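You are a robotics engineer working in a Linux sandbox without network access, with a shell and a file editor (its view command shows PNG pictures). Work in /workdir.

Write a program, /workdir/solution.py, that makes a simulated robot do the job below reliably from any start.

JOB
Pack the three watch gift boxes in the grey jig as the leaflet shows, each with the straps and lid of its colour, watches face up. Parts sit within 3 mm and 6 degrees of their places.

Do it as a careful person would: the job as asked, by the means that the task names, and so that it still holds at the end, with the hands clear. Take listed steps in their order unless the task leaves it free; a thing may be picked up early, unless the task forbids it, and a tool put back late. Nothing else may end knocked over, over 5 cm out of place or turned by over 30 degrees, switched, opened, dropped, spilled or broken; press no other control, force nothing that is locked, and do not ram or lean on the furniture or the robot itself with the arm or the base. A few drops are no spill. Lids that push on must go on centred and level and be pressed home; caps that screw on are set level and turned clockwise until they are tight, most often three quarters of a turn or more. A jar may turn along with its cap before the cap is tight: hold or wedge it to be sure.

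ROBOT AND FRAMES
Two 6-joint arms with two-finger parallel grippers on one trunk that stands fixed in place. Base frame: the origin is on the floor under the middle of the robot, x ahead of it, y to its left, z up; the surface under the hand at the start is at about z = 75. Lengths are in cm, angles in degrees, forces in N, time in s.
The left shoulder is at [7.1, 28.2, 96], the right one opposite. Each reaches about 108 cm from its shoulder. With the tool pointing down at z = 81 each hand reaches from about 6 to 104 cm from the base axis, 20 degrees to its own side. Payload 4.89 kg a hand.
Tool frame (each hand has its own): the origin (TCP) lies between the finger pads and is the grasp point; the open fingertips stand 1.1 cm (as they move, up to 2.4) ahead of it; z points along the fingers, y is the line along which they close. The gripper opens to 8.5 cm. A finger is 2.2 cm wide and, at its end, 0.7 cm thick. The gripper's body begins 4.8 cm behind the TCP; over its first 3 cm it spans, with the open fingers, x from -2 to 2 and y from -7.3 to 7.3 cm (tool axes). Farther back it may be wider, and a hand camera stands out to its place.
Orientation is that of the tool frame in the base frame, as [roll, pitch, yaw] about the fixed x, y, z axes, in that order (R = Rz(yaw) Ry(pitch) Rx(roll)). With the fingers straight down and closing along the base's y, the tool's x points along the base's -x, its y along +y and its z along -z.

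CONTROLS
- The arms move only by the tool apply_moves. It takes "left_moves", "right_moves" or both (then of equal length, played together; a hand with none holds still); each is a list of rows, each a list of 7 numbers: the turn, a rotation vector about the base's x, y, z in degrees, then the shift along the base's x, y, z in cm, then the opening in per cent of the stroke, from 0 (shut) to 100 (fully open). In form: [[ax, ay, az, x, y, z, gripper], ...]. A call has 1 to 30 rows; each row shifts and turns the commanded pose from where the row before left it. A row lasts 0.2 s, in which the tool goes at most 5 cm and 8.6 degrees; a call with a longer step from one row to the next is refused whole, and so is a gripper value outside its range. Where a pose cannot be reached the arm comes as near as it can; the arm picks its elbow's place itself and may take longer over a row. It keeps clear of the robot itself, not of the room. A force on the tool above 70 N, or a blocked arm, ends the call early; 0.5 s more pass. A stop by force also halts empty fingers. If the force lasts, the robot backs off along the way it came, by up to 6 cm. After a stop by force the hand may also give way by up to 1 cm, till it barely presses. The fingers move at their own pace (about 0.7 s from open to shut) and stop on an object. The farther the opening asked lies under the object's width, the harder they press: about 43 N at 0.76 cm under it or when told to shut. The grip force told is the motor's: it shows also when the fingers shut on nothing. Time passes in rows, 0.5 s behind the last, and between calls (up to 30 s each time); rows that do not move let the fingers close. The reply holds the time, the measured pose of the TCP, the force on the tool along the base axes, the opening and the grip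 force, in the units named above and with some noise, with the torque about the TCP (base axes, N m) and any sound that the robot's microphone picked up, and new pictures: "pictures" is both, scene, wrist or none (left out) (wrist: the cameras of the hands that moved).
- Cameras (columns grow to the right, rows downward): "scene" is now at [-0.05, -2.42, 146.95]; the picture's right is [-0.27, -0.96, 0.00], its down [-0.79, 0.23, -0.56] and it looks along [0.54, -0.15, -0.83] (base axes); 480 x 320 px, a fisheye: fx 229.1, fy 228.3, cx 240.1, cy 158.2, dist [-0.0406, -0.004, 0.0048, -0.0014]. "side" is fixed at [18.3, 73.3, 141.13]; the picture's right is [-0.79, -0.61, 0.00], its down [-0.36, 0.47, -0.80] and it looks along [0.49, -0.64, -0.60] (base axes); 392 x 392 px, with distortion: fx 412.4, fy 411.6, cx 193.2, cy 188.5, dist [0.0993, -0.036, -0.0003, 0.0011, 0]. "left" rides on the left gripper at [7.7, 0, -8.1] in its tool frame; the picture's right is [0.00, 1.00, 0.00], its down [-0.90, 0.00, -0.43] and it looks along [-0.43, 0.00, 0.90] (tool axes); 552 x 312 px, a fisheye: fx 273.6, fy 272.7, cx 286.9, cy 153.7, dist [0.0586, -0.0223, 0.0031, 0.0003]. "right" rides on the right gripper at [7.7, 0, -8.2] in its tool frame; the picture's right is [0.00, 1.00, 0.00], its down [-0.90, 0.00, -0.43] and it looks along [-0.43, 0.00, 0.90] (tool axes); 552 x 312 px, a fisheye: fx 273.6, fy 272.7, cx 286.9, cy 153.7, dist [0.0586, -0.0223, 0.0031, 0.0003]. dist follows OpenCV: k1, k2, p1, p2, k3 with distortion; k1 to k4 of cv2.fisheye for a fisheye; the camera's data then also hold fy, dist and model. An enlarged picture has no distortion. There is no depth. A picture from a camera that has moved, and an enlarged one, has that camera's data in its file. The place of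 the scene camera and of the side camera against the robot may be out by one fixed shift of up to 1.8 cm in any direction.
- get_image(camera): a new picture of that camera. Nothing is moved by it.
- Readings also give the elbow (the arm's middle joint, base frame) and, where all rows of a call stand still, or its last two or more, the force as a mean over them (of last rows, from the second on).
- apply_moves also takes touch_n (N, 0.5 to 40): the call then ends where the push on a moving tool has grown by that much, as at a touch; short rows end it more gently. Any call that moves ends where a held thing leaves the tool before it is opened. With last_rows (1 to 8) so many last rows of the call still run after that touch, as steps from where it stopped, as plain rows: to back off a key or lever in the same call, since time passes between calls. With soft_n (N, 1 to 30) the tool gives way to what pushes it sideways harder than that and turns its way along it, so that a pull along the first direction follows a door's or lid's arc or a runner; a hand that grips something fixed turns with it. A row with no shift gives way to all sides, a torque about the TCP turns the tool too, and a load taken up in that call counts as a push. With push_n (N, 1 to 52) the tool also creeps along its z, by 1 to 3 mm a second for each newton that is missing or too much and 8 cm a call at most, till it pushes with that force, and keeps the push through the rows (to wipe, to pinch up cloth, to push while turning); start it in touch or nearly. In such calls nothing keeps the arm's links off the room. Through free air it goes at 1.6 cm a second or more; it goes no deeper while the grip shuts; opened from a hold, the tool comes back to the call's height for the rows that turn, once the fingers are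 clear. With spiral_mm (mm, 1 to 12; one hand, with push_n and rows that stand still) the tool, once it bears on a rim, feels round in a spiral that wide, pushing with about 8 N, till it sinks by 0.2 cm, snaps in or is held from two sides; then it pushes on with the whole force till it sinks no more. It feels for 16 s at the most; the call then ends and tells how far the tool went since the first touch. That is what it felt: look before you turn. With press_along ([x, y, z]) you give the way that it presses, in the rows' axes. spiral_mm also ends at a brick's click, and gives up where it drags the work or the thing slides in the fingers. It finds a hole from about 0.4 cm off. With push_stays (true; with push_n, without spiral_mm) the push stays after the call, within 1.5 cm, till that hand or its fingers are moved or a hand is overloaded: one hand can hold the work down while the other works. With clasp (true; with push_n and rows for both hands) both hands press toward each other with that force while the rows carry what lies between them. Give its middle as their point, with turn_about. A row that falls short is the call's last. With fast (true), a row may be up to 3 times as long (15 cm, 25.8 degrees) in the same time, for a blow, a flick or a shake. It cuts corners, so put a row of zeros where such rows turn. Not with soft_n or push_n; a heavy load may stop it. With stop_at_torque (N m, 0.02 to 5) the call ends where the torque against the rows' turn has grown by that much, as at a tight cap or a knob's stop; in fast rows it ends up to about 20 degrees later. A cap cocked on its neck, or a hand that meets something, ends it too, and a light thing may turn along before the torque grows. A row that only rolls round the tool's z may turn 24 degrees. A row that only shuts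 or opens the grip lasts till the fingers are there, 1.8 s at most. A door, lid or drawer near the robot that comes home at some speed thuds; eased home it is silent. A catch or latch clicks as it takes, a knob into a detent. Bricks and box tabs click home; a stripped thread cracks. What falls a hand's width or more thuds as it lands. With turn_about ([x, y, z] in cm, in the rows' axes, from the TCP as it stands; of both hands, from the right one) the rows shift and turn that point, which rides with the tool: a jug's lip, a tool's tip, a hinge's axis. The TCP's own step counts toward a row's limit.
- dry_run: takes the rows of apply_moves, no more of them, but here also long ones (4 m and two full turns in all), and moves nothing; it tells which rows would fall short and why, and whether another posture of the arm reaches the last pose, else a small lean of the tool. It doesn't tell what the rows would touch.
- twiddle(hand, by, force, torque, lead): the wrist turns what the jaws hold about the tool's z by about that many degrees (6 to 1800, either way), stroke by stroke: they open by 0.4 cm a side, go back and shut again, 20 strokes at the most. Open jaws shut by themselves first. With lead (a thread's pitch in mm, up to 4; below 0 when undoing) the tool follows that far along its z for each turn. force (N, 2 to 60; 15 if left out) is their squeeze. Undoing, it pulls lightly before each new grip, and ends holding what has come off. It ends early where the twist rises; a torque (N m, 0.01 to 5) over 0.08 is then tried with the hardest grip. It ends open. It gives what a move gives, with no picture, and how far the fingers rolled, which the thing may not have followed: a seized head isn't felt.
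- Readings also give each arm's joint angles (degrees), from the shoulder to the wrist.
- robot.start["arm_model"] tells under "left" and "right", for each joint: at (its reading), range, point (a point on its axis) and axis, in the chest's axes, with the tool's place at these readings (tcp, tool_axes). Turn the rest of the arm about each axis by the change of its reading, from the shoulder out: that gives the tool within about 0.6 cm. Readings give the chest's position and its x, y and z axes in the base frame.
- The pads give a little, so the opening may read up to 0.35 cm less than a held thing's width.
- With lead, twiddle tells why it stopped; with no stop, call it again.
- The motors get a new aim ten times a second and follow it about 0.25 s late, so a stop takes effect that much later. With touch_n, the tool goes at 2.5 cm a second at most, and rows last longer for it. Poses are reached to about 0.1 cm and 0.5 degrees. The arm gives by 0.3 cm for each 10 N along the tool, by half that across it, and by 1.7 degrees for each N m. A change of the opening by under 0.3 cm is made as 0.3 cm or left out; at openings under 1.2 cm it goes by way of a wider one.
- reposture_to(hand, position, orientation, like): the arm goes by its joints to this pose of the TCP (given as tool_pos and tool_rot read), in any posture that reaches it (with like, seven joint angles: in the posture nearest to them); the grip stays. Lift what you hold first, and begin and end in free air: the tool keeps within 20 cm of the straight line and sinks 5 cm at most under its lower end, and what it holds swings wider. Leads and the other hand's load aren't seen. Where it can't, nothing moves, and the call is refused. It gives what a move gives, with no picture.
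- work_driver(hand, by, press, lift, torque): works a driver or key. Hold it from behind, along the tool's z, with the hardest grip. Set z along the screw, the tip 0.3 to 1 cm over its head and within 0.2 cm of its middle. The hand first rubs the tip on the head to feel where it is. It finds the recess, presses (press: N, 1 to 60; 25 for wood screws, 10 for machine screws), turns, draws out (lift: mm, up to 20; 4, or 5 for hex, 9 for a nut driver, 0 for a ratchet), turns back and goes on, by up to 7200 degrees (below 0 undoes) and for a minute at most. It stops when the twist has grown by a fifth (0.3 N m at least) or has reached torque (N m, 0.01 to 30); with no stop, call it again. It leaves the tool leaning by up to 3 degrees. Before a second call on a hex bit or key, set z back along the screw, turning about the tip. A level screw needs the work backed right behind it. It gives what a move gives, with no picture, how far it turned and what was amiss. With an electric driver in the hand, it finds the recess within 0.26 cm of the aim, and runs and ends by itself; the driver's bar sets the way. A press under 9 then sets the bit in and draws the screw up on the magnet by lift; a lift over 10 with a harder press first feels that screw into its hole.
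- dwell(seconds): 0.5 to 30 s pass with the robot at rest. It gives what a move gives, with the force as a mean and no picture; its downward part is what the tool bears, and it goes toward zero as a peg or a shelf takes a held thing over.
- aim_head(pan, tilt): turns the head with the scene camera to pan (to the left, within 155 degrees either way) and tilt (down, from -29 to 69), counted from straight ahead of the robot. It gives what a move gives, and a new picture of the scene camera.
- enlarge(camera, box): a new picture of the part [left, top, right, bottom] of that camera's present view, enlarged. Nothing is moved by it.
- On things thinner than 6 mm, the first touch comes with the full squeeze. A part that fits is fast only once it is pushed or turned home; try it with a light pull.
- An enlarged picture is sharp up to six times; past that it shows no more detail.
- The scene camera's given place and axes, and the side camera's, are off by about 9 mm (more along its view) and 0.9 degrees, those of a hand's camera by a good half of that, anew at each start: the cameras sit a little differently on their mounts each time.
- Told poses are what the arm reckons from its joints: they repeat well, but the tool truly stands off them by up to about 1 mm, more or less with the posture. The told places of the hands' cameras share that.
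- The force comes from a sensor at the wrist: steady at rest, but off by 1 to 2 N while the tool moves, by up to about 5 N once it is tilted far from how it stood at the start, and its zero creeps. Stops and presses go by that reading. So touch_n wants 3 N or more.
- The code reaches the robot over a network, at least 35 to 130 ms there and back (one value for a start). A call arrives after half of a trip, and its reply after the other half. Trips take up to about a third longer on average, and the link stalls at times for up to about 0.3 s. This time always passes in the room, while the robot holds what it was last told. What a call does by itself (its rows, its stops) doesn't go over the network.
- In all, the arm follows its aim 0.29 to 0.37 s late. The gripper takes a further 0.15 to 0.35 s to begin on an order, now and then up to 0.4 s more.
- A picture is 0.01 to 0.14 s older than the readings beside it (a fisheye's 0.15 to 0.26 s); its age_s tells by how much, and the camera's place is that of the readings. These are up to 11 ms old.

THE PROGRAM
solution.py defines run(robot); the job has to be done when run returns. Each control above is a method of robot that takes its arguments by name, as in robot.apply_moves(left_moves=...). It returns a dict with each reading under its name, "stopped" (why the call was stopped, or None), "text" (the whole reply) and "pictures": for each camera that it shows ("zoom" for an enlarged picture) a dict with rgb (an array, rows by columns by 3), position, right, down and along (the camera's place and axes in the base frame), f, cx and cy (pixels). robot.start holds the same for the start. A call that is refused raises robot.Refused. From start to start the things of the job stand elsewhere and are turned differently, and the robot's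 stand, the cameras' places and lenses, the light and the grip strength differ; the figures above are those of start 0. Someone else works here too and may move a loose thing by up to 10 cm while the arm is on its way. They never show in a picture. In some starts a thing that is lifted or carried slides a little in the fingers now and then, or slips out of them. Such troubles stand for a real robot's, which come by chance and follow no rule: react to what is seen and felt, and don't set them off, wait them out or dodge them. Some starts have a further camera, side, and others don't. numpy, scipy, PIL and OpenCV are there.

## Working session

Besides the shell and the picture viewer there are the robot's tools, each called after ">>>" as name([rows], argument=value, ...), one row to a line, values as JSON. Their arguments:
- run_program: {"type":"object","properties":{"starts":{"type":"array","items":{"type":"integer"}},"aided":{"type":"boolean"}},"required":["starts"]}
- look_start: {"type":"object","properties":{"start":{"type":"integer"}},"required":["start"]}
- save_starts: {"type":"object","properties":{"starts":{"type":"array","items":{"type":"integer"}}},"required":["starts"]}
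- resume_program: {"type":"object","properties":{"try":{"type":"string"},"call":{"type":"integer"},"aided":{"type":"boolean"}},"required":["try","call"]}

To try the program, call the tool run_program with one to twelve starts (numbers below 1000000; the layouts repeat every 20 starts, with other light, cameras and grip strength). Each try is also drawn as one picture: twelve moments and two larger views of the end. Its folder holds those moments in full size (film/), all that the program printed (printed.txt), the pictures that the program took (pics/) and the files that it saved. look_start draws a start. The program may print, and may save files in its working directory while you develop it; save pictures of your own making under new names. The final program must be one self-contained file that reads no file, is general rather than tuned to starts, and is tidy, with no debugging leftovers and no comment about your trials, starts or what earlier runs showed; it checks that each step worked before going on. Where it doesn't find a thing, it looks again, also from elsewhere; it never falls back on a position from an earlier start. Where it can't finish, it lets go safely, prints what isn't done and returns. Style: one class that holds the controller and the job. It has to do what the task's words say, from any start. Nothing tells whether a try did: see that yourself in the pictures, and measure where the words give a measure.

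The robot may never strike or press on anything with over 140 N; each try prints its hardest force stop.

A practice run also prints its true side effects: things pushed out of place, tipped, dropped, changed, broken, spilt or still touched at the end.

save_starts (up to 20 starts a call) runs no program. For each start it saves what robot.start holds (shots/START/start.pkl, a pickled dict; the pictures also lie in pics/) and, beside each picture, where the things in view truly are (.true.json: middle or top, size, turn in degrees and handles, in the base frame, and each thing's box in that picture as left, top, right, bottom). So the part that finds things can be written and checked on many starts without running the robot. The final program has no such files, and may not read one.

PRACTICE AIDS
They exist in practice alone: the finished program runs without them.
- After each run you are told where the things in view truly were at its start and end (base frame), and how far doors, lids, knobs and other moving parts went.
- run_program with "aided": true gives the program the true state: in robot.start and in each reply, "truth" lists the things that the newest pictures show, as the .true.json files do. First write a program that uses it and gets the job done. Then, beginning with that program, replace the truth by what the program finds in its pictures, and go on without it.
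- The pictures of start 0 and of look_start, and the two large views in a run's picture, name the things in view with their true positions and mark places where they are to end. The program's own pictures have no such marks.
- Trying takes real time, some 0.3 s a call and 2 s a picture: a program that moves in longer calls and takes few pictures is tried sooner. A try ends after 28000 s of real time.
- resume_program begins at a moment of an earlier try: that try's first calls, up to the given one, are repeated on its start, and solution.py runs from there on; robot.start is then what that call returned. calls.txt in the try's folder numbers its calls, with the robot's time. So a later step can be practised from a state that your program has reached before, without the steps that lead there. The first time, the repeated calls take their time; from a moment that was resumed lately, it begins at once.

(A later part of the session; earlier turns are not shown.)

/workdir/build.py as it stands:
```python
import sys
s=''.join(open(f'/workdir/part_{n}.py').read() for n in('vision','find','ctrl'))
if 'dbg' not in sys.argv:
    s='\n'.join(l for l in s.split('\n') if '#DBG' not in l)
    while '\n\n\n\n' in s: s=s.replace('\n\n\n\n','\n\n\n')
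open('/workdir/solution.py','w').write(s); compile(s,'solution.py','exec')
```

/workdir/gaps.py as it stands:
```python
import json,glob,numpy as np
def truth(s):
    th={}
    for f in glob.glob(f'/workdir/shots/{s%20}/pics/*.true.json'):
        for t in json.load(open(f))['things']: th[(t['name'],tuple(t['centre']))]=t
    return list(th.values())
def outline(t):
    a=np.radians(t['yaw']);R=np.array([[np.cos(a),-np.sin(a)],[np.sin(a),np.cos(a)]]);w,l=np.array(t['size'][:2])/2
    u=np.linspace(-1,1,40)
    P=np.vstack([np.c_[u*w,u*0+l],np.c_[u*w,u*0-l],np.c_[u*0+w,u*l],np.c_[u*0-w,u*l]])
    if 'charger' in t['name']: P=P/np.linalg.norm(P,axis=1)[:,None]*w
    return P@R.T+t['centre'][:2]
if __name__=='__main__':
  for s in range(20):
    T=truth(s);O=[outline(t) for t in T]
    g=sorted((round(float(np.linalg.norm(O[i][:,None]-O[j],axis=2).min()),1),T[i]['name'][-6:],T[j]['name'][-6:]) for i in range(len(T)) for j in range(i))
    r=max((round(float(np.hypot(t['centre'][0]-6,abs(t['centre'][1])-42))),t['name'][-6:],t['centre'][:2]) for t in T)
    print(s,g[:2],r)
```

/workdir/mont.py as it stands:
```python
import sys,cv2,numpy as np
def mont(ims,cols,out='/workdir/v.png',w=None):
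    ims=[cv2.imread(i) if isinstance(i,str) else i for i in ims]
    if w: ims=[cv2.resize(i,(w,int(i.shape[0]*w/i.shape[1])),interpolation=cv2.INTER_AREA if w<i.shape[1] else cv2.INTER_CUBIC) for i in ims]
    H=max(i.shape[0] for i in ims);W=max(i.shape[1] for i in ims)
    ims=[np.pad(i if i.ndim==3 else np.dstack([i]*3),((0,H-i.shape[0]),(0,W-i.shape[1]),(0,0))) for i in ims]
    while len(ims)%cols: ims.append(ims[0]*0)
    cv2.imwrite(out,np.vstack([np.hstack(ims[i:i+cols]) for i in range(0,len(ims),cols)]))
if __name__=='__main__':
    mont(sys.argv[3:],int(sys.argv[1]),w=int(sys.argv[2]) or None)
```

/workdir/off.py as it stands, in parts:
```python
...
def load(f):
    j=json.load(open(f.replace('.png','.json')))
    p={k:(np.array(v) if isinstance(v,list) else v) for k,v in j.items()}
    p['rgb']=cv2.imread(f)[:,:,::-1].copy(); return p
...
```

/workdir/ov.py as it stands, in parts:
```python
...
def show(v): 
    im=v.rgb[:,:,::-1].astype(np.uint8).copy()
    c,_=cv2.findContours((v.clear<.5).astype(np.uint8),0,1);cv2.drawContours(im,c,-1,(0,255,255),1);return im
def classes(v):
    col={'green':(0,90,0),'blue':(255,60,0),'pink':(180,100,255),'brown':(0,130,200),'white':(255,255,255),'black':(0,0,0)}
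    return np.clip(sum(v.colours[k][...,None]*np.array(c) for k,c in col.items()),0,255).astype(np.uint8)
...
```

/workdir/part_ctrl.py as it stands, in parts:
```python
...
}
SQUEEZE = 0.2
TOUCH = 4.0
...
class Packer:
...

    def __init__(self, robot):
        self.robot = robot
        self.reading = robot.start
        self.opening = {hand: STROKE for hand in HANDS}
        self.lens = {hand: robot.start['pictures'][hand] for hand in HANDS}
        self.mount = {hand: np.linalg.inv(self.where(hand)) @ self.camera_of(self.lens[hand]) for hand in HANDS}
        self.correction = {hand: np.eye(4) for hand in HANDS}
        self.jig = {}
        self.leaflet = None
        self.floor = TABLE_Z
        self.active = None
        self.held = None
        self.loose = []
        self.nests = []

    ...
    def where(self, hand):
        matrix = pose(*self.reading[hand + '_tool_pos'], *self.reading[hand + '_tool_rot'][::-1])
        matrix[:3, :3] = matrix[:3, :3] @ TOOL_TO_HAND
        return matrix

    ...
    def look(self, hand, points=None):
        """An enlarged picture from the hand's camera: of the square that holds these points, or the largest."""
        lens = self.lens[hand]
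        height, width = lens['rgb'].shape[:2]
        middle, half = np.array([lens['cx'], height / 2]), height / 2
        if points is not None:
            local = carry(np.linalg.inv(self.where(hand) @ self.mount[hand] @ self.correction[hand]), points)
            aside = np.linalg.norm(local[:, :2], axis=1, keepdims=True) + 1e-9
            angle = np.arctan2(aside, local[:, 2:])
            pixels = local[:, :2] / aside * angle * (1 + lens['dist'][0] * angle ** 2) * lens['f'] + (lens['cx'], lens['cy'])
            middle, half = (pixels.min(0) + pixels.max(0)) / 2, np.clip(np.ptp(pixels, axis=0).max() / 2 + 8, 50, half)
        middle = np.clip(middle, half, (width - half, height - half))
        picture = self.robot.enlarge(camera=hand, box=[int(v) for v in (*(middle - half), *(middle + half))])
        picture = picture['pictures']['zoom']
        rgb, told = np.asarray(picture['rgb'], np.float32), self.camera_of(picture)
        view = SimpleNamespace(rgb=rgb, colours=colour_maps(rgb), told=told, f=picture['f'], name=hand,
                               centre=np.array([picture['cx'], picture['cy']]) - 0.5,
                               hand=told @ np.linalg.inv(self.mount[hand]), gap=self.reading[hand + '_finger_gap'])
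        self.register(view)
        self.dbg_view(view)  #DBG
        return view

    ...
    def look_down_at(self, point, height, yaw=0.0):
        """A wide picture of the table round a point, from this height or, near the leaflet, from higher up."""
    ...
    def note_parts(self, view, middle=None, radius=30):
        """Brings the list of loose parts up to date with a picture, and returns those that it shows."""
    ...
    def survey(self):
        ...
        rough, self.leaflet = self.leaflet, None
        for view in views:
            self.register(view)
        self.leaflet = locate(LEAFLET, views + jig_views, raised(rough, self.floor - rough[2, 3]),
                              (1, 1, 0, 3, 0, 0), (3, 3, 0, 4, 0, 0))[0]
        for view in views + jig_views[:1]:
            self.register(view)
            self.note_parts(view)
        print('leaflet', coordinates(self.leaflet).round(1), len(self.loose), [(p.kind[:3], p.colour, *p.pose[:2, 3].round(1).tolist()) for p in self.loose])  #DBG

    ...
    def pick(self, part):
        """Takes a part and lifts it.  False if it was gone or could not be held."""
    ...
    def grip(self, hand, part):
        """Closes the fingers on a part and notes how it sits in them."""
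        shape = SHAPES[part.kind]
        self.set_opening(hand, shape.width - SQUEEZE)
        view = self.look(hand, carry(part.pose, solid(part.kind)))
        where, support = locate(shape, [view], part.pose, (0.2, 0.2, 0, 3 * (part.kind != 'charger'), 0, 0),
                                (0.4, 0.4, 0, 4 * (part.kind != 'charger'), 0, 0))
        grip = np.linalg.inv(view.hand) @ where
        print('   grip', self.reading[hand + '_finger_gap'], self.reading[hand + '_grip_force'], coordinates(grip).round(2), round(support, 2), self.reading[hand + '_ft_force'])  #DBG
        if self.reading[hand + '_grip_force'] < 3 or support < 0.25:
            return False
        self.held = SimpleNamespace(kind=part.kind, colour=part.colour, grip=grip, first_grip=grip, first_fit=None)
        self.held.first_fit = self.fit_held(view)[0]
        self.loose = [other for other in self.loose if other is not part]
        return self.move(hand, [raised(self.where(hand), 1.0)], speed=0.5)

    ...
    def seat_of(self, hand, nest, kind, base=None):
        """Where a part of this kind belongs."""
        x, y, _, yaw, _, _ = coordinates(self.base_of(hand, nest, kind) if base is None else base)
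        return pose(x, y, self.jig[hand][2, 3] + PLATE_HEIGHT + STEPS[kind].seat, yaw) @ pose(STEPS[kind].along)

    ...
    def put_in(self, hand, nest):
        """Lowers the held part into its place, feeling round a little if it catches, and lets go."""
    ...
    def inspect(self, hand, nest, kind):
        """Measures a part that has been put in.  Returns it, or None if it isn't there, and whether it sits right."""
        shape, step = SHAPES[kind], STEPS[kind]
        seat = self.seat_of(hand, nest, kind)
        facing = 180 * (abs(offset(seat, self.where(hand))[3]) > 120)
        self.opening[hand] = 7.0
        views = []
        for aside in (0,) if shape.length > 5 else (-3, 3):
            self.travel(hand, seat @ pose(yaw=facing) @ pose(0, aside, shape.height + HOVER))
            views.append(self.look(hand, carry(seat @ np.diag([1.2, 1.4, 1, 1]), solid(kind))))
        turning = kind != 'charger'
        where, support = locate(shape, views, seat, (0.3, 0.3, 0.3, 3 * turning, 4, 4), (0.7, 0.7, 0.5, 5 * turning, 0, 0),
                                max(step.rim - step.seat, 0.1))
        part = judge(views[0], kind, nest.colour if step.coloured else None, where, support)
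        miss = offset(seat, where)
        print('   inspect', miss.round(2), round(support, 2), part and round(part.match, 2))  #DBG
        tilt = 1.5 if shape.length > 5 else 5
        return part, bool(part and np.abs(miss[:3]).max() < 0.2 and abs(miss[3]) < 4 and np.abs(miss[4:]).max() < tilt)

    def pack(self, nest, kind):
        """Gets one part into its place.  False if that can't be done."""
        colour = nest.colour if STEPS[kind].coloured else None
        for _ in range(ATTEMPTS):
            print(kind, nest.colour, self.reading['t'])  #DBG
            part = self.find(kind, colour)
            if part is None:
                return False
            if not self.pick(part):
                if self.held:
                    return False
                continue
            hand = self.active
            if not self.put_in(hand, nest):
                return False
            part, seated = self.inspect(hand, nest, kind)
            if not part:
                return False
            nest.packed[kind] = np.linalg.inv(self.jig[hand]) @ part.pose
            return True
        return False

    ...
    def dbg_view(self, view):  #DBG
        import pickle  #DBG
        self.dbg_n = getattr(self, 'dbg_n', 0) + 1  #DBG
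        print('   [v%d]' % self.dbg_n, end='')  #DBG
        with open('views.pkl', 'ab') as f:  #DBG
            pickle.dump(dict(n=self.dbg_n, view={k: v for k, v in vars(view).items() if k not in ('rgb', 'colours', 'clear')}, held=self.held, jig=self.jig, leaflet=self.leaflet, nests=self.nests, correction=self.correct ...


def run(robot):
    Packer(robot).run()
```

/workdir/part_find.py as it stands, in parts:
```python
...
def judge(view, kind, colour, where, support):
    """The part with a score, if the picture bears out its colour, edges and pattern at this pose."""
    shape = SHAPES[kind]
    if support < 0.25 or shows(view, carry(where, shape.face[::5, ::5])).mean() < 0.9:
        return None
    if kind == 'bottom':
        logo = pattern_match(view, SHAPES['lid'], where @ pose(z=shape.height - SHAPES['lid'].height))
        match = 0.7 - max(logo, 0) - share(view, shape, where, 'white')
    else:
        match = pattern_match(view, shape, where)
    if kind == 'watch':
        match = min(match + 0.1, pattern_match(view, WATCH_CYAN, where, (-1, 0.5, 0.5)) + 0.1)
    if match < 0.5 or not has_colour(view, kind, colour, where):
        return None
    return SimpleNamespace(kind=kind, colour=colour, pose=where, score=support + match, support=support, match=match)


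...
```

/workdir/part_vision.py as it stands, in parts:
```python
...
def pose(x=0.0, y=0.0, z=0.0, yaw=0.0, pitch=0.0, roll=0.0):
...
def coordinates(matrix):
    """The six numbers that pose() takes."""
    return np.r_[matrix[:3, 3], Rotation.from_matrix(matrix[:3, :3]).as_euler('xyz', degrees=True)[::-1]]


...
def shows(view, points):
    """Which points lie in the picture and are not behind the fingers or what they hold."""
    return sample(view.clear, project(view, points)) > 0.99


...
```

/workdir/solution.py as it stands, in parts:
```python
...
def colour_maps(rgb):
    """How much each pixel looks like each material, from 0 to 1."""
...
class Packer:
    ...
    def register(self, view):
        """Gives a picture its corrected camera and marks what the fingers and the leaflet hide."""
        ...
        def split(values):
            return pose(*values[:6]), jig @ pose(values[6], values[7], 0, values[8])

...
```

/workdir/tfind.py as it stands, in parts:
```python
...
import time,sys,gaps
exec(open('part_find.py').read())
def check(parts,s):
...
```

View /workdir/runs/008_start1/film.png

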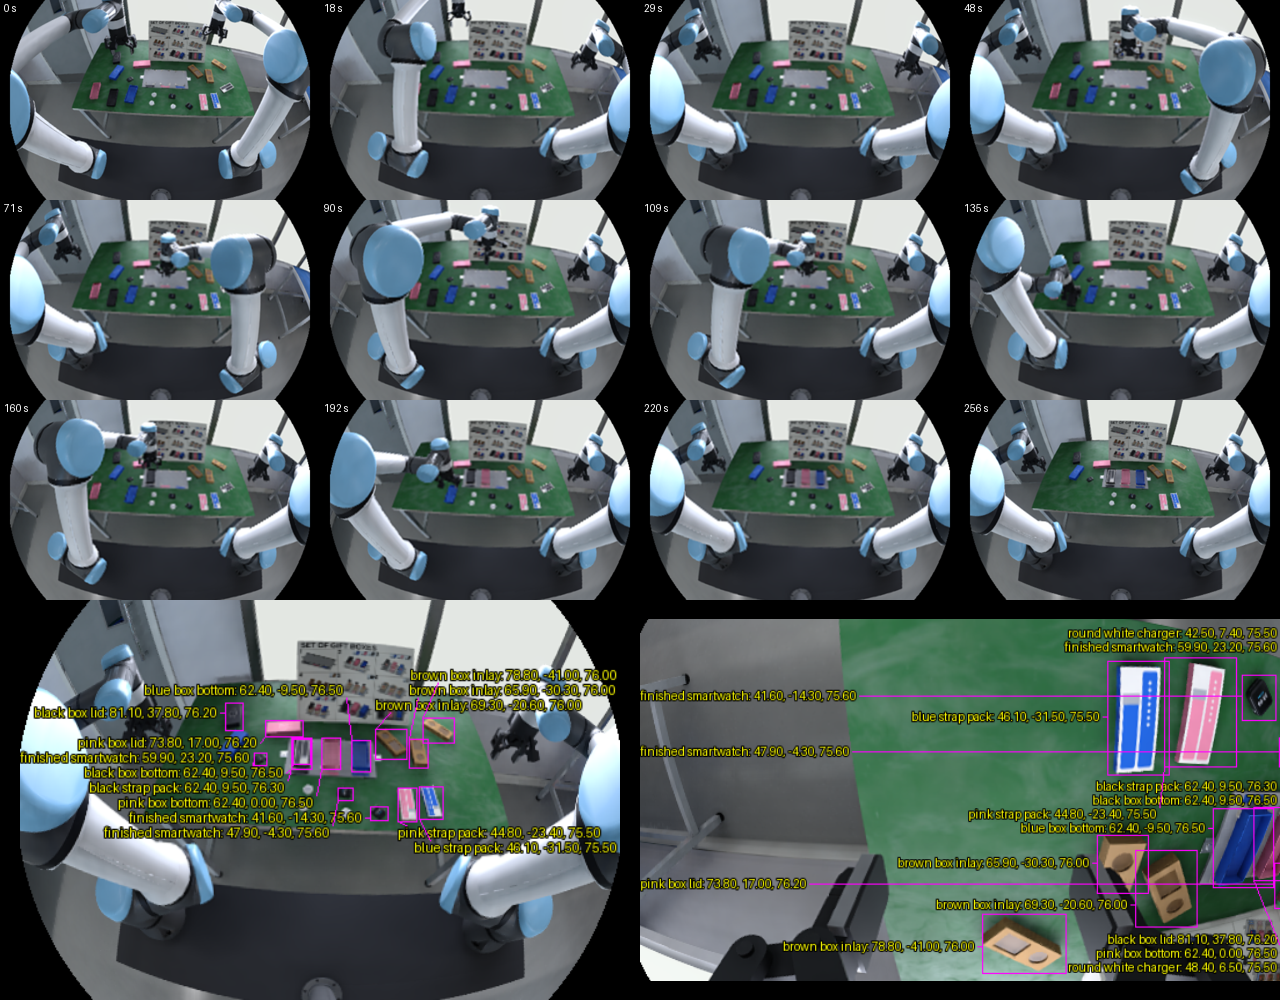

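```bash
cd /workdir && ls runs/008_start1/pics | head -100 | tr '\n' ' '; python3 -c "
from gaps import truth
for t in truth(1): print(t['name'],t['centre'],t['size'],t['yaw'])
"; cat shots/1/pics/000_scene.true.json | head -c 1500
```

```text
000_left.json 000_left.png 000_right.json 000_right.png 000_scene.json 000_scene.png 000_side.json 000_side.png 006_zoom.json 006_zoom.png 009_zoom.json 009_zoom.png 011_zoom.json 011_zoom.png 014_zoom.json 014_zoom.png 016_zoom.json 016_zoom.png 019_zoom.json 019_zoom.png 023_zoom.json 023_zoom.png 025_zoom.json 025_zoom.png 028_zoom.json 028_zoom.png 030_zoom.json 030_zoom.png 033_zoom.json 033_zoom.png 035_zoom.json 035_zoom.png 038_zoom.json 038_zoom.png 040_zoom.json 040_zoom.png 043_zoom.json 043_zoom.png 045_zoom.json 045_zoom.png 048_zoom.json 048_zoom.png 057_zoom.json 057_zoom.png 060_zoom.json 060_zoom.png 063_zoom.json 063_zoom.png 065_zoom.json 065_zoom.png 068_zoom.json 068_zoom.png 076_zoom.json 076_zoom.png 078_zoom.json 078_zoom.png 081_zoom.json 081_zoom.png 086_zoom.json 086_zoom.png 088_zoom.json 088_zoom.png 092_zoom.json 092_zoom.png 096_zoom.json 096_zoom.png 103_zoom.json 103_zoom.png 105_zoom.json 105_zoom.png 107_zoom.json 107_zoom.png 111_zoom.json 111_zoom.png 114_zoom.json 114_zoom.png 123_zoom.json 123_zoom.png 126_zoom.json 126_zoom.png 128_zoom.json 128_zoom.png 131_zoom.json 131_zoom.png 135_zoom.json 135_zoom.png 141_zoom.json 141_zoom.png 145_zoom.json 145_zoom.png 147_zoom.json 147_zoom.png 150_zoom.json 150_zoom.png 154_zoom.json 154_zoom.png 164_zoom.json 164_zoom.png black box bottom [45.1, 31.8, 75.9] [5.4, 12.0, 1.9] -89.0
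black strap pack [57.0, -42.3, 75.5] [4.5, 11.0, 1.0] -150.0
brown box inlay [69.3, -20.6, 76.0] [4.9, 11.5, 2.0] 124.0
finished smartwatch [59.9, 23.2, 75.6] [3.3, 4.2, 1.1] -140.0
round white charger [42.5, 7.4, 75.5] [2.8, 2.8, 1.0] -159.0
black box lid [81.1, 37.8, 76.2] [5.4, 12.0, 2.4] -78.0
pink box bottom [49.7, 45.6, 75.9] [5.4, 12.0, 1.9] -85.0
pink strap pack [44.8, -23.4, 75.5] [4.5, 11.0, 1.0] -89.0
brown box inlay [65.9, -30.3, 76.0] [4.9, 11.5, 2.0] -91.0
finished smartwatch [41.6, -14.3, 75.6] [3.3, 4.2, 1.1] -41.0
round white charger [48.4, 6.5, 75.5] [2.8, 2.8, 1.0] 102.0
pink box lid [73.8, 17.0, 76.2] [5.4, 12.0, 2.4] -173.0
blue box bottom [48.0, 20.2, 75.9] [5.4, 12.0, 1.9] -97.0
blue strap pack [46.1, -31.5, 75.5] [4.5, 11.0, 1.0] -84.0
brown box inlay [78.8, -41.0, 76.0] [4.9, 11.5, 2.0] 141.0
finished smartwatch [47.9, -4.3, 75.6] [3.3, 4.2, 1.1] 171.0
{"time_s": 0.0, "things": [{"name": "black box bottom", "centre": [45.1, 31.8, 75.9], "size": [5.4, 12.0, 1.9], "yaw": -89.0, "tilt": 0, "foot_top_z": [75.0, 76.9], "box": [154, 141, 174, 171]}, {"name": "black strap pack", "centre": [57.0, -42.3, 75.5], "size": [4.5, 11.0, 1.0], "yaw": -150.0, "tilt": 0, "foot_top_z": [75.0, 76.0], "box": [335, 132, 359, 150]}, {"name": "brown box inlay", "centre": [69.3, -20.6, 76.0], "size": [4.9, 11.5, 2.0], "yaw": 124.0, "tilt": 0, "foot_top_z": [75.0, 77.0], "box": [284, 103, 309, 127]}, {"name": "finished smartwatch", "centre": [59.9, 23.2, 75.6], "size": [3.3, 4.2, 1.1], "yaw": -140.0, "tilt": 0, "foot_top_z": [75.0, 76.1], "box": [187, 122, 197, 132]}, {"name": "round white charger", "centre": [42.5, 7.4, 75.5], "size": [2.8, 2.8, 1.0], "yaw": -159.0, "tilt": 0, "foot_top_z": [75.0, 76.0]}, {"name": "black box lid", "centre": [81.1, 37.8, 76.2], "size": [5.4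, 12.0, 2.4], "yaw": -78.0, "tilt": 0, "foot_top_z": [75.0, 77.4], "box": [164, 82, 178, 104]}, {"name": "pink box bottom", "centre": [49.7, 45.6, 75.9], "size": [5.4, 12.0, 1.9], "yaw": -85.0, "tilt": 0, "foot_top_z": [75.0, 76.9], "box": [127, 132, 146, 159]}, {"name": "pink strap pack", "centre": [44.8, -23.4, 75.5], "size": [4.5, 11.0, 1.0], "yaw": -89.0, "tilt": 0, "foot_top_z": [75.0, 76.0], "box": [302, 150, 317, 177]}, {"name": "brown box inlay", "centre": [65.9, -30.3, 76.0], "size": [4.9, 11.5, 2.0], "yaw": -91.0, "tilt": 0, "foot_top_z": [75.0, 77.0], "box": [311, 111, 
```

```bash
cd /workdir && python3 - <<'E'
import re
s=open('part_ctrl.py').read()
s=s.replace("SQUEEZE = 0.2","SQUEEZE = 0.35")
s=s.replace("if self.reading[hand + '_grip_force'] < 3 or support < 0.25:","if self.reading[hand + '_grip_force'] < 1.5 or support < 0.25:")
s=s.replace("max(step.rim - step.seat, 0.1))","np.clip(step.rim - step.seat, 0.1, shape.height - 0.1))")
s=s.replace("""        picture = picture['pictures']['zoom']
""","""        self.dbg_truth = picture.get('truth')  #DBG
        picture = picture['pictures']['zoom']
""")
s=s.replace("t=self.reading['t']), f)","t=self.reading['t'], truth=self.dbg_truth), f)")
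s=s.replace("""            if not self.pick(part):
                if self.held:
                    return False
                continue
            hand = self.active
            if not self.put_in(hand, nest):
                return False
""","""            if not (self.pick(part) and self.put_in(self.active, nest)):
                if self.held:
                    if self.reading[self.active + '_grip_force'] > 1.5:
                        return False
                    self.held = None
                    self.note_parts(self.look_down_at(self.where(self.active)[:2, 3], 96))
                continue
            hand = self.active
""")
s=s.replace("""            if not part:
                return False
            nest.packed""","""            if not part:
                part = SimpleNamespace(pose=self.seat_of(hand, nest, kind))
            nest.packed""")
s=s.replace("""    def __init__(self, robot):
""","""    def __init__(self, robot):
        np.set_printoptions(suppress=True, linewidth=200)  #DBG
""")
s=s.replace("print('leaflet', coordinates(self.leaflet).round(1), len(self.loose), [(p.kind[:3], p.colour, *p.pose[:2, 3].round(1).tolist()) for p in self.loose])","print('leaflet', coordinates(self.leaflet).round(1), len(self.loose), ' '.join('%s%s(%.0f,%.0f)' % (p.kind[:3], (p.colour or '')[:3], *p.pose[:2, 3]) for p in self.loose))")
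# keep the printed tail short: write the log to a file
s=s.replace("""

def run(robot):
""","""

def print(*a, **k):  #DBG
    import builtins  #DBG
    with open('log.txt', 'a') as f:  #DBG
        builtins.print(*a, **k, file=f)  #DBG
    if str(a[0]).startswith(('Not done', 'All three')): builtins.print(*a)  #DBG


def run(robot):
""")
open('part_ctrl.py','w').write(s)
s=open('part_find.py').read()
s=s.replace("    if support < 0.25 or shows(","    if support < (0.45 if kind == 'bottom' else 0.25) or shows(")
open('part_find.py','w').write(s)
E
python3 build.py dbg
```

```text
(no output)
```

>>> run_program(starts=[2], aided=true)

```text
start 2: the program ran to its end; ended at 785 s after 511 calls; force stops 0; side effects: none; picture: runs/009_start2/film.png
truly, at the start (base frame, cm): black box bottom middle [47.1, 26.0, 75.9], turned -112.0 degrees; black strap pack middle [46.1, -46.8, 75.5], turned -60.0 degrees; brown box inlay middle [75.1, -26.8, 76.0], turned -7.0 degrees; finished smartwatch middle [46.6, 2.1, 75.6], turned 3.0 degrees; round white charger middle [49.7, -17.4, 75.5], turned -25.0 degrees; black box lid middle [79.1, 32.1, 76.2], turned -92.0 degrees; pink box bottom middle [52.8, 43.6, 75.9], turned 81.0 degrees; pink strap pack middle [59.2, -26.9, 75.5], turned 72.0 degrees; brown box inlay middle [64.5, -36.3, 76.0], turned -90.0 degrees; finished smartwatch middle [71.7, -12.4, 75.6], turned -90.0 degrees; round white charger middle [40.9, 2.5, 75.5], turned -136.0 degrees; pink box lid middle [72.3, 12.5, 76.2], turned -171.0 degrees; blue box bottom middle [44.9, 11.1, 75.9], turned 71.0 degrees; blue strap pack middle [42.6, -33.2, 75.5], turned -158.0 degrees; brown box inlay middle [81.8, -44.7, 76.0], turned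 -144.0 degrees; finished smartwatch middle [46.9, -8.0, 75.6], turned -111.0 degrees
truly, at the end (base frame, cm): black box bottom middle [62.5, 4.5, 76.5], turned -90.0 degrees; black strap pack middle [62.5, 4.5, 76.3], turned -92.0 degrees; brown box inlay middle [62.5, -5.1, 77.8], turned -90.0 degrees; finished smartwatch middle [64.9, 4.4, 78.9], turned -90.0 degrees; round white charger middle [59.5, -5.1, 78.9], turned -25.0 degrees; black box lid middle [79.1, 32.1, 76.2], turned -92.0 degrees; pink box bottom middle [62.5, -5.0, 76.5], turned 90.0 degrees; pink strap pack middle [62.6, -5.1, 76.3], turned -90.0 degrees; brown box inlay middle [62.5, 4.4, 77.8], turned -90.0 degrees; finished smartwatch middle [66.2, -14.6, 79.2], turned -91.0 degrees; round white charger middle [59.6, 4.4, 78.9], turned -136.0 degrees; pink box lid middle [72.3, 12.5, 76.2], turned -171.0 degrees; blue box bottom middle [62.6, -14.5, 76.5], turned 90.0 degrees; blue strap pack middle [62.6, -14.5, 76.3], turned -90.0 degrees; brown box inlay middle [62.6, -14.5, 77.8], turned -90.0 degrees; finished smartwatch middle [64.9, -5.1, 78.9], turned -91.0 degrees
Not done: the charger of the blue box could not be packed
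```

```bash
cd /workdir && cut -c1-200 runs/009_start2/log.txt | grep -v still
```

```text
   [v1]   [v2]   [v3]   [v4]   [v5]   [v6]   [v7]   [v8]   [v9]   [v10]   [v11]   [v12]fixtures [61.9 -4.4 75.   0.   0.   0. ] [ 81.1 -11.3  75.    2.    0.    0. ]
   [v13]   [v14]   [v15]   [v16]   [v17]calibration right [-0.32  0.07  0.64  0.3  -0.17 -0.45  0.63 -0.66  0.02] 0.79 [62.58 -5.06 74.94  0.02  0.    0.  ]
   [v18]   [v19]   [v20]   [v21]   [v22]calibration left [-0.81  0.03 -0.37  0.11 -0.21 -0.18  0.62 -0.71  0.08] 0.77 [62.57 -5.11 74.95  0.08  0.    0.  ]
leaflet [ 81.3 -11.3  74.9   3.1   0.    0. ] 16 botpin(53,43) lidbla(79,32) lidpin(72,12) botbla(47,26) botblu(45,11) lidblu(64,28) inl(82,-45) inl(65,-36) wat(47,2) strpin(59,-27) strblu(43,-33) inl
bottom black 105.8
   [v23]   seen left [ 47.28  25.88  74.77 157.79] 0.7 0.68 grasp (180, 0, 0) 6.5 0.2
   [v25]   grip 5.32 8.8 [ -0.04  -0.07  -2.88 179.87  -0.05  -0.28] 0.58 [-0.1, 0.4, 0.6]
   [v26]   held [-0.01 -0.01  0.04 -0.07  0.39 -0.52] 0.75 first [-0.03 -0.   -0.08  0.13  0.22  0.05] 8.3
   down [ 0.04 -0.01  0.    0.19  0.45 -0.02] short 0 True [0.3, -0.2, 1.0] 8.4
   [v27]   inspect [ 0.03 -0.05 -0.13  0.14  0.14  0.06] 0.85 0.62
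bottom pink 139.2
   [v28]   seen left [ 52.9   43.49  74.9  171.2 ] 0.67 0.69 grasp (180, 0, 0) 6.5 0.1
   [v30]   grip 5.32 7.7 [  -0.07   -0.04   -2.86 -179.76    0.07    0.08] 0.51 [0.1, 0.0, 0.0]
   [v31]   held [-0.13  0.05 -0.26 -0.11  0.78  0.4 ] 0.7 first [ 0.02 -0.02  0.09 -0.06 -0.18 -0.17] 8.3
   down [ 0.05 -0.07 -0.09  0.44  0.15  0.42] short 0 True [0.4, 0.6, 1.1] 8.1
   [v32]   inspect [ 0.03 -0.08 -0.14 -0.01  0.02 -0.11] 0.74 0.7
bottom blue 166.8
   [v33]   seen left [ 45.02  10.94  74.86 160.81] 0.8 0.7 grasp (180, 0, 0) 6.5 0.2
   [v35]   grip 5.32 7.7 [ -0.06  -0.11  -2.75 179.99  -0.21  -0.16] 0.71 [0.1, 0.1, 0.8]
   [v36]   held [-0.01 -0.01 -0.01  0.04  0.07 -0.04] 0.82 first [-0.03 -0.02 -0.06 -0.21  0.59  0.37] 7.5
   down [ 0.02 -0.01  0.05  0.2   0.11  0.26] short 0 True [1.3, 0.1, 0.7] 8.5
   [v37]   inspect [ 0.04 -0.01 -0.17 -0.1  -0.12 -0.03] 0.83 0.69
straps black 192.4
   [v38]   [v39]   [v40]   [v41]   [v42]   [v43]   [v44]   [v45]   [v46]   [v47]   part not there
   [v48]straps black 235.3
   [v49]   [v50]   seen right [ 46.2  -46.86  74.85  30.47] 0.9 0.92 grasp (0, 0, 0) 5.6 0.3
   [v52]   grip 4.48 9.4 [ 0.02 -0.07 -2.83  0.69 -0.12 -0.13] 0.75 [-0.5, -0.6, 3.2]
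   [v53]   held [ 0.01 -0.   -0.01 -0.02 -0.14  0.01] 0.87 first [ 0.04  0.   -0.08 -0.16 -0.72 -0.25] 10.0
   base [-0.02 -0.03 -0.04] 0.85
   down [-0.09  0.03  1.19  0.18 -0.22 -0.12] short 1.24 False [-0.2, 0.1, -0.3] 10.0
   [v54]   inspect [-0.07 -0.01 -0.05 -1.73  0.04 -0.13] 0.95 None
straps pink 265.8
   [v55]   seen right [ 59.32 -26.93  74.86 161.32] 0.93 0.93 grasp (180, 0, 0) 5.6 1.2
   [v57]   grip 4.44 11.0 [ -0.01  -0.05  -2.78 179.84  -0.28  -0.14] 0.77 [-0.2, 0.2, 0.8]
   [v58]   held [-0.   -0.   -0.    0.01  0.06  0.11] 0.86 first [-0.03  0.01 -0.07 -0.01  0.57  0.57] 10.5
   base [-0.17  0.05 -0.03] 0.92
   down [ 0.08 -0.    1.27 -0.04  0.18  0.04] short 1.3 False [-0.3, -0.1, 0.1] 10.5
   [v59]   inspect [-0.06 -0.02 -0.07  0.23 -0.23  0.08] 0.93 0.84
straps blue 295.7
   [v60]   seen right [ 42.64 -33.28  74.9  -68.26] 0.67 0.87 grasp (0, 0, 0) 5.6 0.8
   [v61]   seen right [ 42.65 -33.27  74.86 -68.28] 0.95 0.94 grasp (0, 0, 0) 5.6 0.8
   [v63]   grip 4.44 10.6 [-0.02 -0.08 -2.83  0.07 -0.04 -0.09] 0.75 [0.0, 0.0, 0.3]
   [v64]   held [ 0.01  0.   -0.01 -0.02 -0.19  0.01] 0.91 first [ 0.04  0.01 -0.11 -0.17 -0.72  0.12] 10.5
   base [-0.05 -0.02  0.01] 0.79
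   down [-0.05  0.02  1.2   0.14  0.06 -0.29] short 1.24 False [-0.6, 0.0, -0.5] 10.4
   [v65]   inspect [-0.08 -0.02 -0.05 -0.06 -0.04  0.1 ] 0.96 0.88
inlay black 328.5
   [v66]   seen right [ 75.18 -26.82  74.85  82.94] 0.8 0.93 grasp (0, 0, 0) 6.0 0.9
   [v68]   part not there
   [v69]inlay black 342.2
   [v70]   seen right [ 64.59 -36.35  74.89   0.01] 0.91 0.87 grasp (0, 0, 0) 6.0 0.0
   [v72]   grip 4.84 10.2 [ 0.   -0.03 -3.3  -0.15 -0.57 -0.35] 0.57 [-0.1, -0.1, 0.0]
   [v73]   held [ 0.01 -0.01 -0.01 -0.02 -0.05 -0.52] 0.69 first [ 0.1  -0.05 -0.15 -0.04 -0.64 -0.17] 10.9
   base [-0.06 -0.03  0.01] 0.78
   down [-0.02  0.04 -0.04 -0.11 -0.17 -0.15] short 0 True [0.4, 0.0, 0.2] 10.4
   [v74]   inspect [ 0.08 -0.05 -0.07  0.04 -0.03 -0.11] 0.94 0.84
inlay pink 369.8
   [v75]   seen right [ 74.55 -21.11  74.85  83.58] 0.8 0.94 grasp (0, 0, 0) 6.0 0.9
   [v77]   grip 4.84 10.8 [ 0.15 -0.09 -3.32 -0.   -0.26  0.21] 0.66 [0.0, -0.1, 0.3]
   [v78]   held [ 0.05  0.01 -0.03  0.03 -0.13 -0.12] 0.69 first [ 0.04  0.03 -0.08 -0.09 -0.43 -0.11] 10.2
   base [-0.06 -0.02  0.04] 0.73
   down [-0.01 -0.03 -0.06  0.05 -0.06  0.01] short 0 False [0.0, -0.3, 2.4] 10.4
   [v79]   inspect [-0.06  0.    0.01  0.12  0.4   0.08] 0.87 0.83
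inlay blue 397.3
   [v80]   seen right [ 81.86 -44.77  74.87 -53.72] 0.84 0.94 grasp (0, 0, 0) 6.0 0.6
   [v82]   grip 4.84 8.1 [-0.04 -0.09 -3.25  0.02  0.22  0.02] 0.7 [-0.3, -0.4, 0.3]
   [v83]   held [ 0.06  0.01 -0.06  0.07 -0.24 -0.16] 0.75 first [ 0.03  0.02 -0.07 -0.13 -0.29 -0.02] 8.1
   base [ 0.27 -0.02 -0.02] 0.82
   down [ 0.05  0.01  0.29 -0.07 -0.18  0.22] short 0 True [0.1, 0.6, 0.6] 8.7
   [v84]   held [ 0.12 -0.01 -0.01  0.01 -3.63 -0.56] 0.73 first [ 0.03  0.02 -0.07 -0.13 -0.29 -0.02] 8.7
   base [-0.15 -0.    0.01] 0.77
   down [-0.01  0.    0.2   0.17 -0.11 -0.05] short 0 True [0.3, 0.0, 1.4] 8.4
   [v85]   held [ 0.06 -0.02 -0.    0.05 -0.66 -1.04] 0.74 first [ 0.03  0.02 -0.07 -0.13 -0.29 -0.02] 8.3
   base [ 0.22 -0.03 -0.01] 0.74
   down [-0.04 -0.    0.25  0.16 -0.24 -0.03] short 0 True [0.1, 0.0, 0.9] 8.7
   [v86]   held [ 0.14 -0.02  0.03 -0.05 -4.23 -1.3 ] 0.75 first [ 0.03  0.02 -0.07 -0.13 -0.29 -0.02] 8.3
   base [-0.11 -0.02  0.1 ] 0.75
   down [ 0.08 -0.    0.2   0.06 -0.01  0.01] short 0 True [0.1, 0.5, 1.7] 8.8
   [v87]   held [ 0.06 -0.03  0.05  0.03 -0.96 -1.65] 0.76 first [ 0.03  0.02 -0.07 -0.13 -0.29 -0.02] 8.9
   base [-0.03 -0.08  0.04] 0.72
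   down [ 0.07  0.03  0.39 -0.23  0.05 -0.03] short 0 True [-0.1, 0.1, 0.4] 8.9
   [v88]   held [ 0.07 -0.03  0.06  0.01 -1.34 -1.65] 0.74 first [ 0.03  0.02 -0.07 -0.13 -0.29 -0.02] 9.1
   base [-0.1  -0.04  0.04] 0.76
   down [ 0.02  0.02  0.4  -0.27  0.17 -0.23] short 0 True [0.0, 0.1, -0.5] 8.3
   [v89]   held [ 0.03 -0.03  0.07  0.1   0.31 -1.53] 0.76 first [ 0.03  0.02 -0.07 -0.13 -0.29 -0.02] 8.3
   base [-0.03 -0.05  0.01] 0.75
   down [ 0.06 -0.04 -0.07  0.01 -0.08 -0.21] short 0 False [-0.2, -0.1, 1.7] 8.4
   [v90]   inspect [ 0.09 -0.06 -0.04  0.01  0.18 -0.32] 0.92 0.8
watch black 483.2
   [v91]   seen right [46.68  2.05 75.03 92.53] 0.64 0.93 grasp (0, 0, 0) 4.3 1.0
   [v93]   grip 3.28 17.6 [ 0.04 -0.07 -2.78  0.43 -0.17  0.14] 0.74 [0.5, -0.4, 0.3]
   [v94]   held [ 0.21  0.02 -0.21 -0.07 -1.78  0.06] 0.89 first [-0.13 -0.    0.15 -0.48  0.64 -0.46] 17.5
   base [-0.04  0.01 -0.01] 0.82
   down [ 0.04 -0.05  0.08  0.19  0.16  0.11] short 0.02 False [0.2, 0.0, 2.2] 17.0
   [v95]   [v96]   inspect [-0.11 -0.06  0.21 -0.32 -1.17 -0.27] 0.84 0.78
watch pink 512.6
   [v97]   seen right [ 46.94  -8.06  75.11 -21.12] 0.81 0.88 grasp (0, 0, 0) 4.3 0.2
   [v99]   grip 3.28 17.4 [-0.07 -0.08 -2.86  0.55 -0.25  0.1 ] 0.84 [0.0, -0.3, 0.7]
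   [v100]   held [ 0.17  0.02 -0.16 -0.02 -1.28 -0.12] 0.9 first [-0.09 -0.02  0.11 -0.12  0.48  0.18] 17.2
   base [ 0.01 -0.   -0.01] 0.88
   down [ 0.03 -0.03  0.15  0.21 -0.33  0.09] short 0 True [-0.3, -0.1, 1.0] 16.7
   [v101]   held [ 0.16  0.02 -0.16 -0.16 -1.28 -0.19] 0.89 first [-0.09 -0.02  0.11 -0.12  0.48  0.18] 17.0
   base [-0.01 -0.01 -0.07] 0.85
   down [ 0.05 -0.05  0.14 -0.36 -0.14  0.43] short 0 True [-0.2, 0.0, 1.5] 17.1
   [v102]   [v103]   inspect [ 0.06 -0.07  0.17 -0.78 -0.66 -0.33] 0.88 0.81
watch blue 548.9
   [v104]   seen right [ 71.7  -12.55  75.07   0.64] 0.79 0.83 grasp (0, 0, 0) 4.3 0.0
   [v106]   grip 3.28 17.6 [ 0.03 -0.06 -2.83 -0.16  0.03  0.09] 0.6 [-0.1, -0.3, 0.2]
   [v107]   held [-1.05  0.03  0.68  0.83 -8.29  0.4 ] 0.88 first [ 0.81 -0.06 -0.68 -0.94  8.33 -0.44] 17.6
   base [0.02 0.02 0.02] 0.86
   down [-0.11  0.03  0.89 -0.1   0.04  0.01] short 1.15 False [-6.5, 1.2, 16.2] 14.7
   [v108]   [v109]   inspect [-0.5   0.05 -0.01  3.27  0.74 -0.82] 0.51 None
charger black 575.8
   [v110]   seen right [41.01  2.38 74.89  0.  ] 0.67 0.88 grasp (0, 0, 0) 3.9 0.0
   [v112]   grip 2.8 17.1 [-0.02 -0.07 -2.9   0.26 -0.12  0.07] 0.56 [0.2, 0.0, 0.4]
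   [v113]   held [-0.02  0.   -0.    0.    2.99  0.2 ] 0.65 first [ 0.25  0.01 -0.27  0.   -2.25 -0.  ] 17.8
   base [-0.04  0.01 -0.01] 0.83
   down [ 0.02 -0.02  0.23  0.27  0.07 -0.13] short 0.15 False [-0.3, -0.1, 0.3] 17.7
   [v114]   [v115]   inspect [ 0.01 -0.05  0.01  0.   -0.24 -0.29] 0.76 0.89
charger pink 602.2
   [v116]   seen right [ 49.78 -17.45  74.89   0.  ] 0.74 0.98 grasp (0, 0, 0) 3.9 0.0
   [v118]   grip 2.8 16.9 [-0.01 -0.07 -2.91 -0.28 -0.07  0.02] 0.57 [-0.3, -0.1, 0.6]
   [v119]   held [ 0.01  0.   -0.04 -0.    1.96 -0.12] 0.58 first [ 0.24  0.02 -0.25  0.   -2.69  0.07] 17.7
   base [-0.02 -0.01 -0.09] 0.76
   down [ 0.02 -0.01  0.1  -0.1  -0.07  0.02] short 0.08 False [-0.6, -0.3, 0.2] 17.5
   [v120]   [v121]   inspect [ 0.04 -0.05  0.03 -0.   -0.16 -0.03] 0.8 0.92
charger blue 625.9
   [v122]   [v123]   [v124]   [v125]   [v126]   [v127]   [v128]   [v129]   [v130]   [v131]   [v132]   [v133]   [v134]   [v135]   [v136]   [v137]   [v138]   [v139]   [v140]   [v141]   [v142]   [v143]  
```

View /workdir/runs/009_start2/film.png

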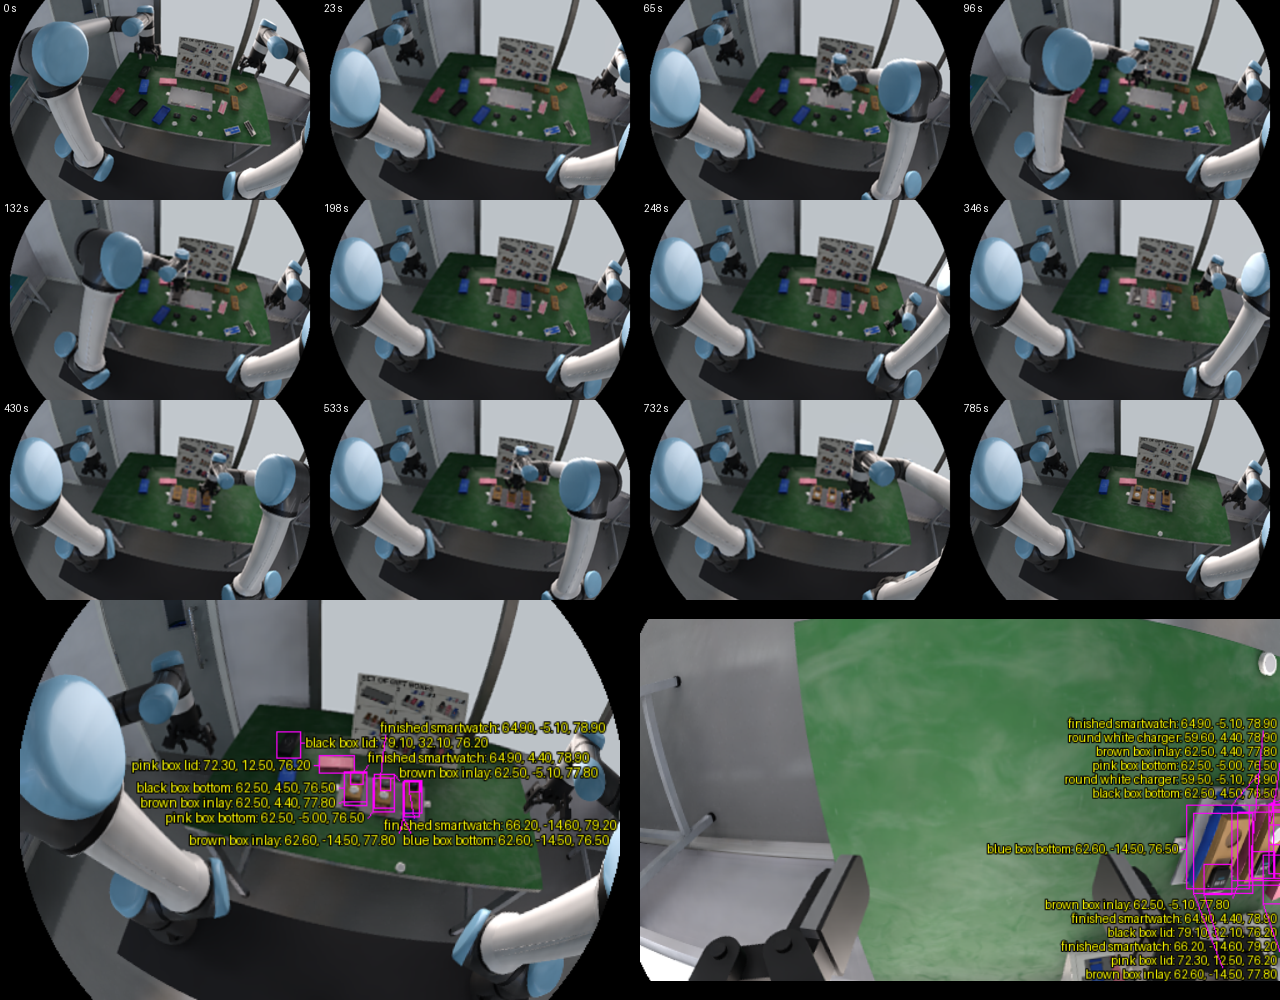

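```bash
cd /workdir && cat > rv.py <<'E'
"""Loads the views of a debug run."""
import pickle,glob,sys,json,os
sys.path.insert(0,'/workdir')
import solution as S
from solution import *
from mont import mont
from ov import show,classes,draw
np.set_printoptions(suppress=True,linewidth=200,precision=2)
del print
class Run:
    def __init__(s,name):
        s.dir=glob.glob(f'/workdir/runs/{name}*')[0]; s.rec=[None]
        with open(s.dir+'/views.pkl','rb') as f:
            while True:
                try: s.rec.append(pickle.load(f))
                except EOFError: break
        s.pics=[None]+sorted(glob.glob(s.dir+'/pics/*_zoom.png'),key=lambda f:int(os.path.basename(f).split('_')[0]))
        s.start=int(s.dir.split('start')[-1].split('_')[0])
    def __len__(s): return min(len(s.rec),len(s.pics))
    def packer(s,n):
        r=s.rec[n]; last=s.rec[-1]; p=object.__new__(Packer)
        p.correction=last['correction']; p.jig=last['jig']; p.leaflet=last['leaflet']; p.nests=r['nests']; p.held=r['held']; p.loose=r['loose']; p.active=r['view']['name']
        p.floor=np.mean([j[2,3] for j in p.jig.values()]) if p.jig else 75.
        return p
    def view(s,n):
        rgb=cv2.imread(s.pics[n])[:,:,::-1].astype(np.float32)
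        v=SimpleNamespace(**s.rec[n]['view']); v.rgb=rgb; v.colours=colour_maps(rgb); s.packer(n).register(v); return v
def tpose(t): return pose(*t['centre'][:2],t['centre'][2]-t['size'][2]/2,t['yaw']+90)
E
python3 - <<'E'
from rv import *
R=Run('009')
print(len(R.rec),len(R.pics))
ims=[]
for n in (50,54,83,106,107,112):
    v=R.view(n); ims.append(show(v))
for n in (50,54): ims.append(classes(R.view(n)))
ims.append(show(R.view(11)))
mont(ims,3,w=500)
E
```

```text
166 166
```

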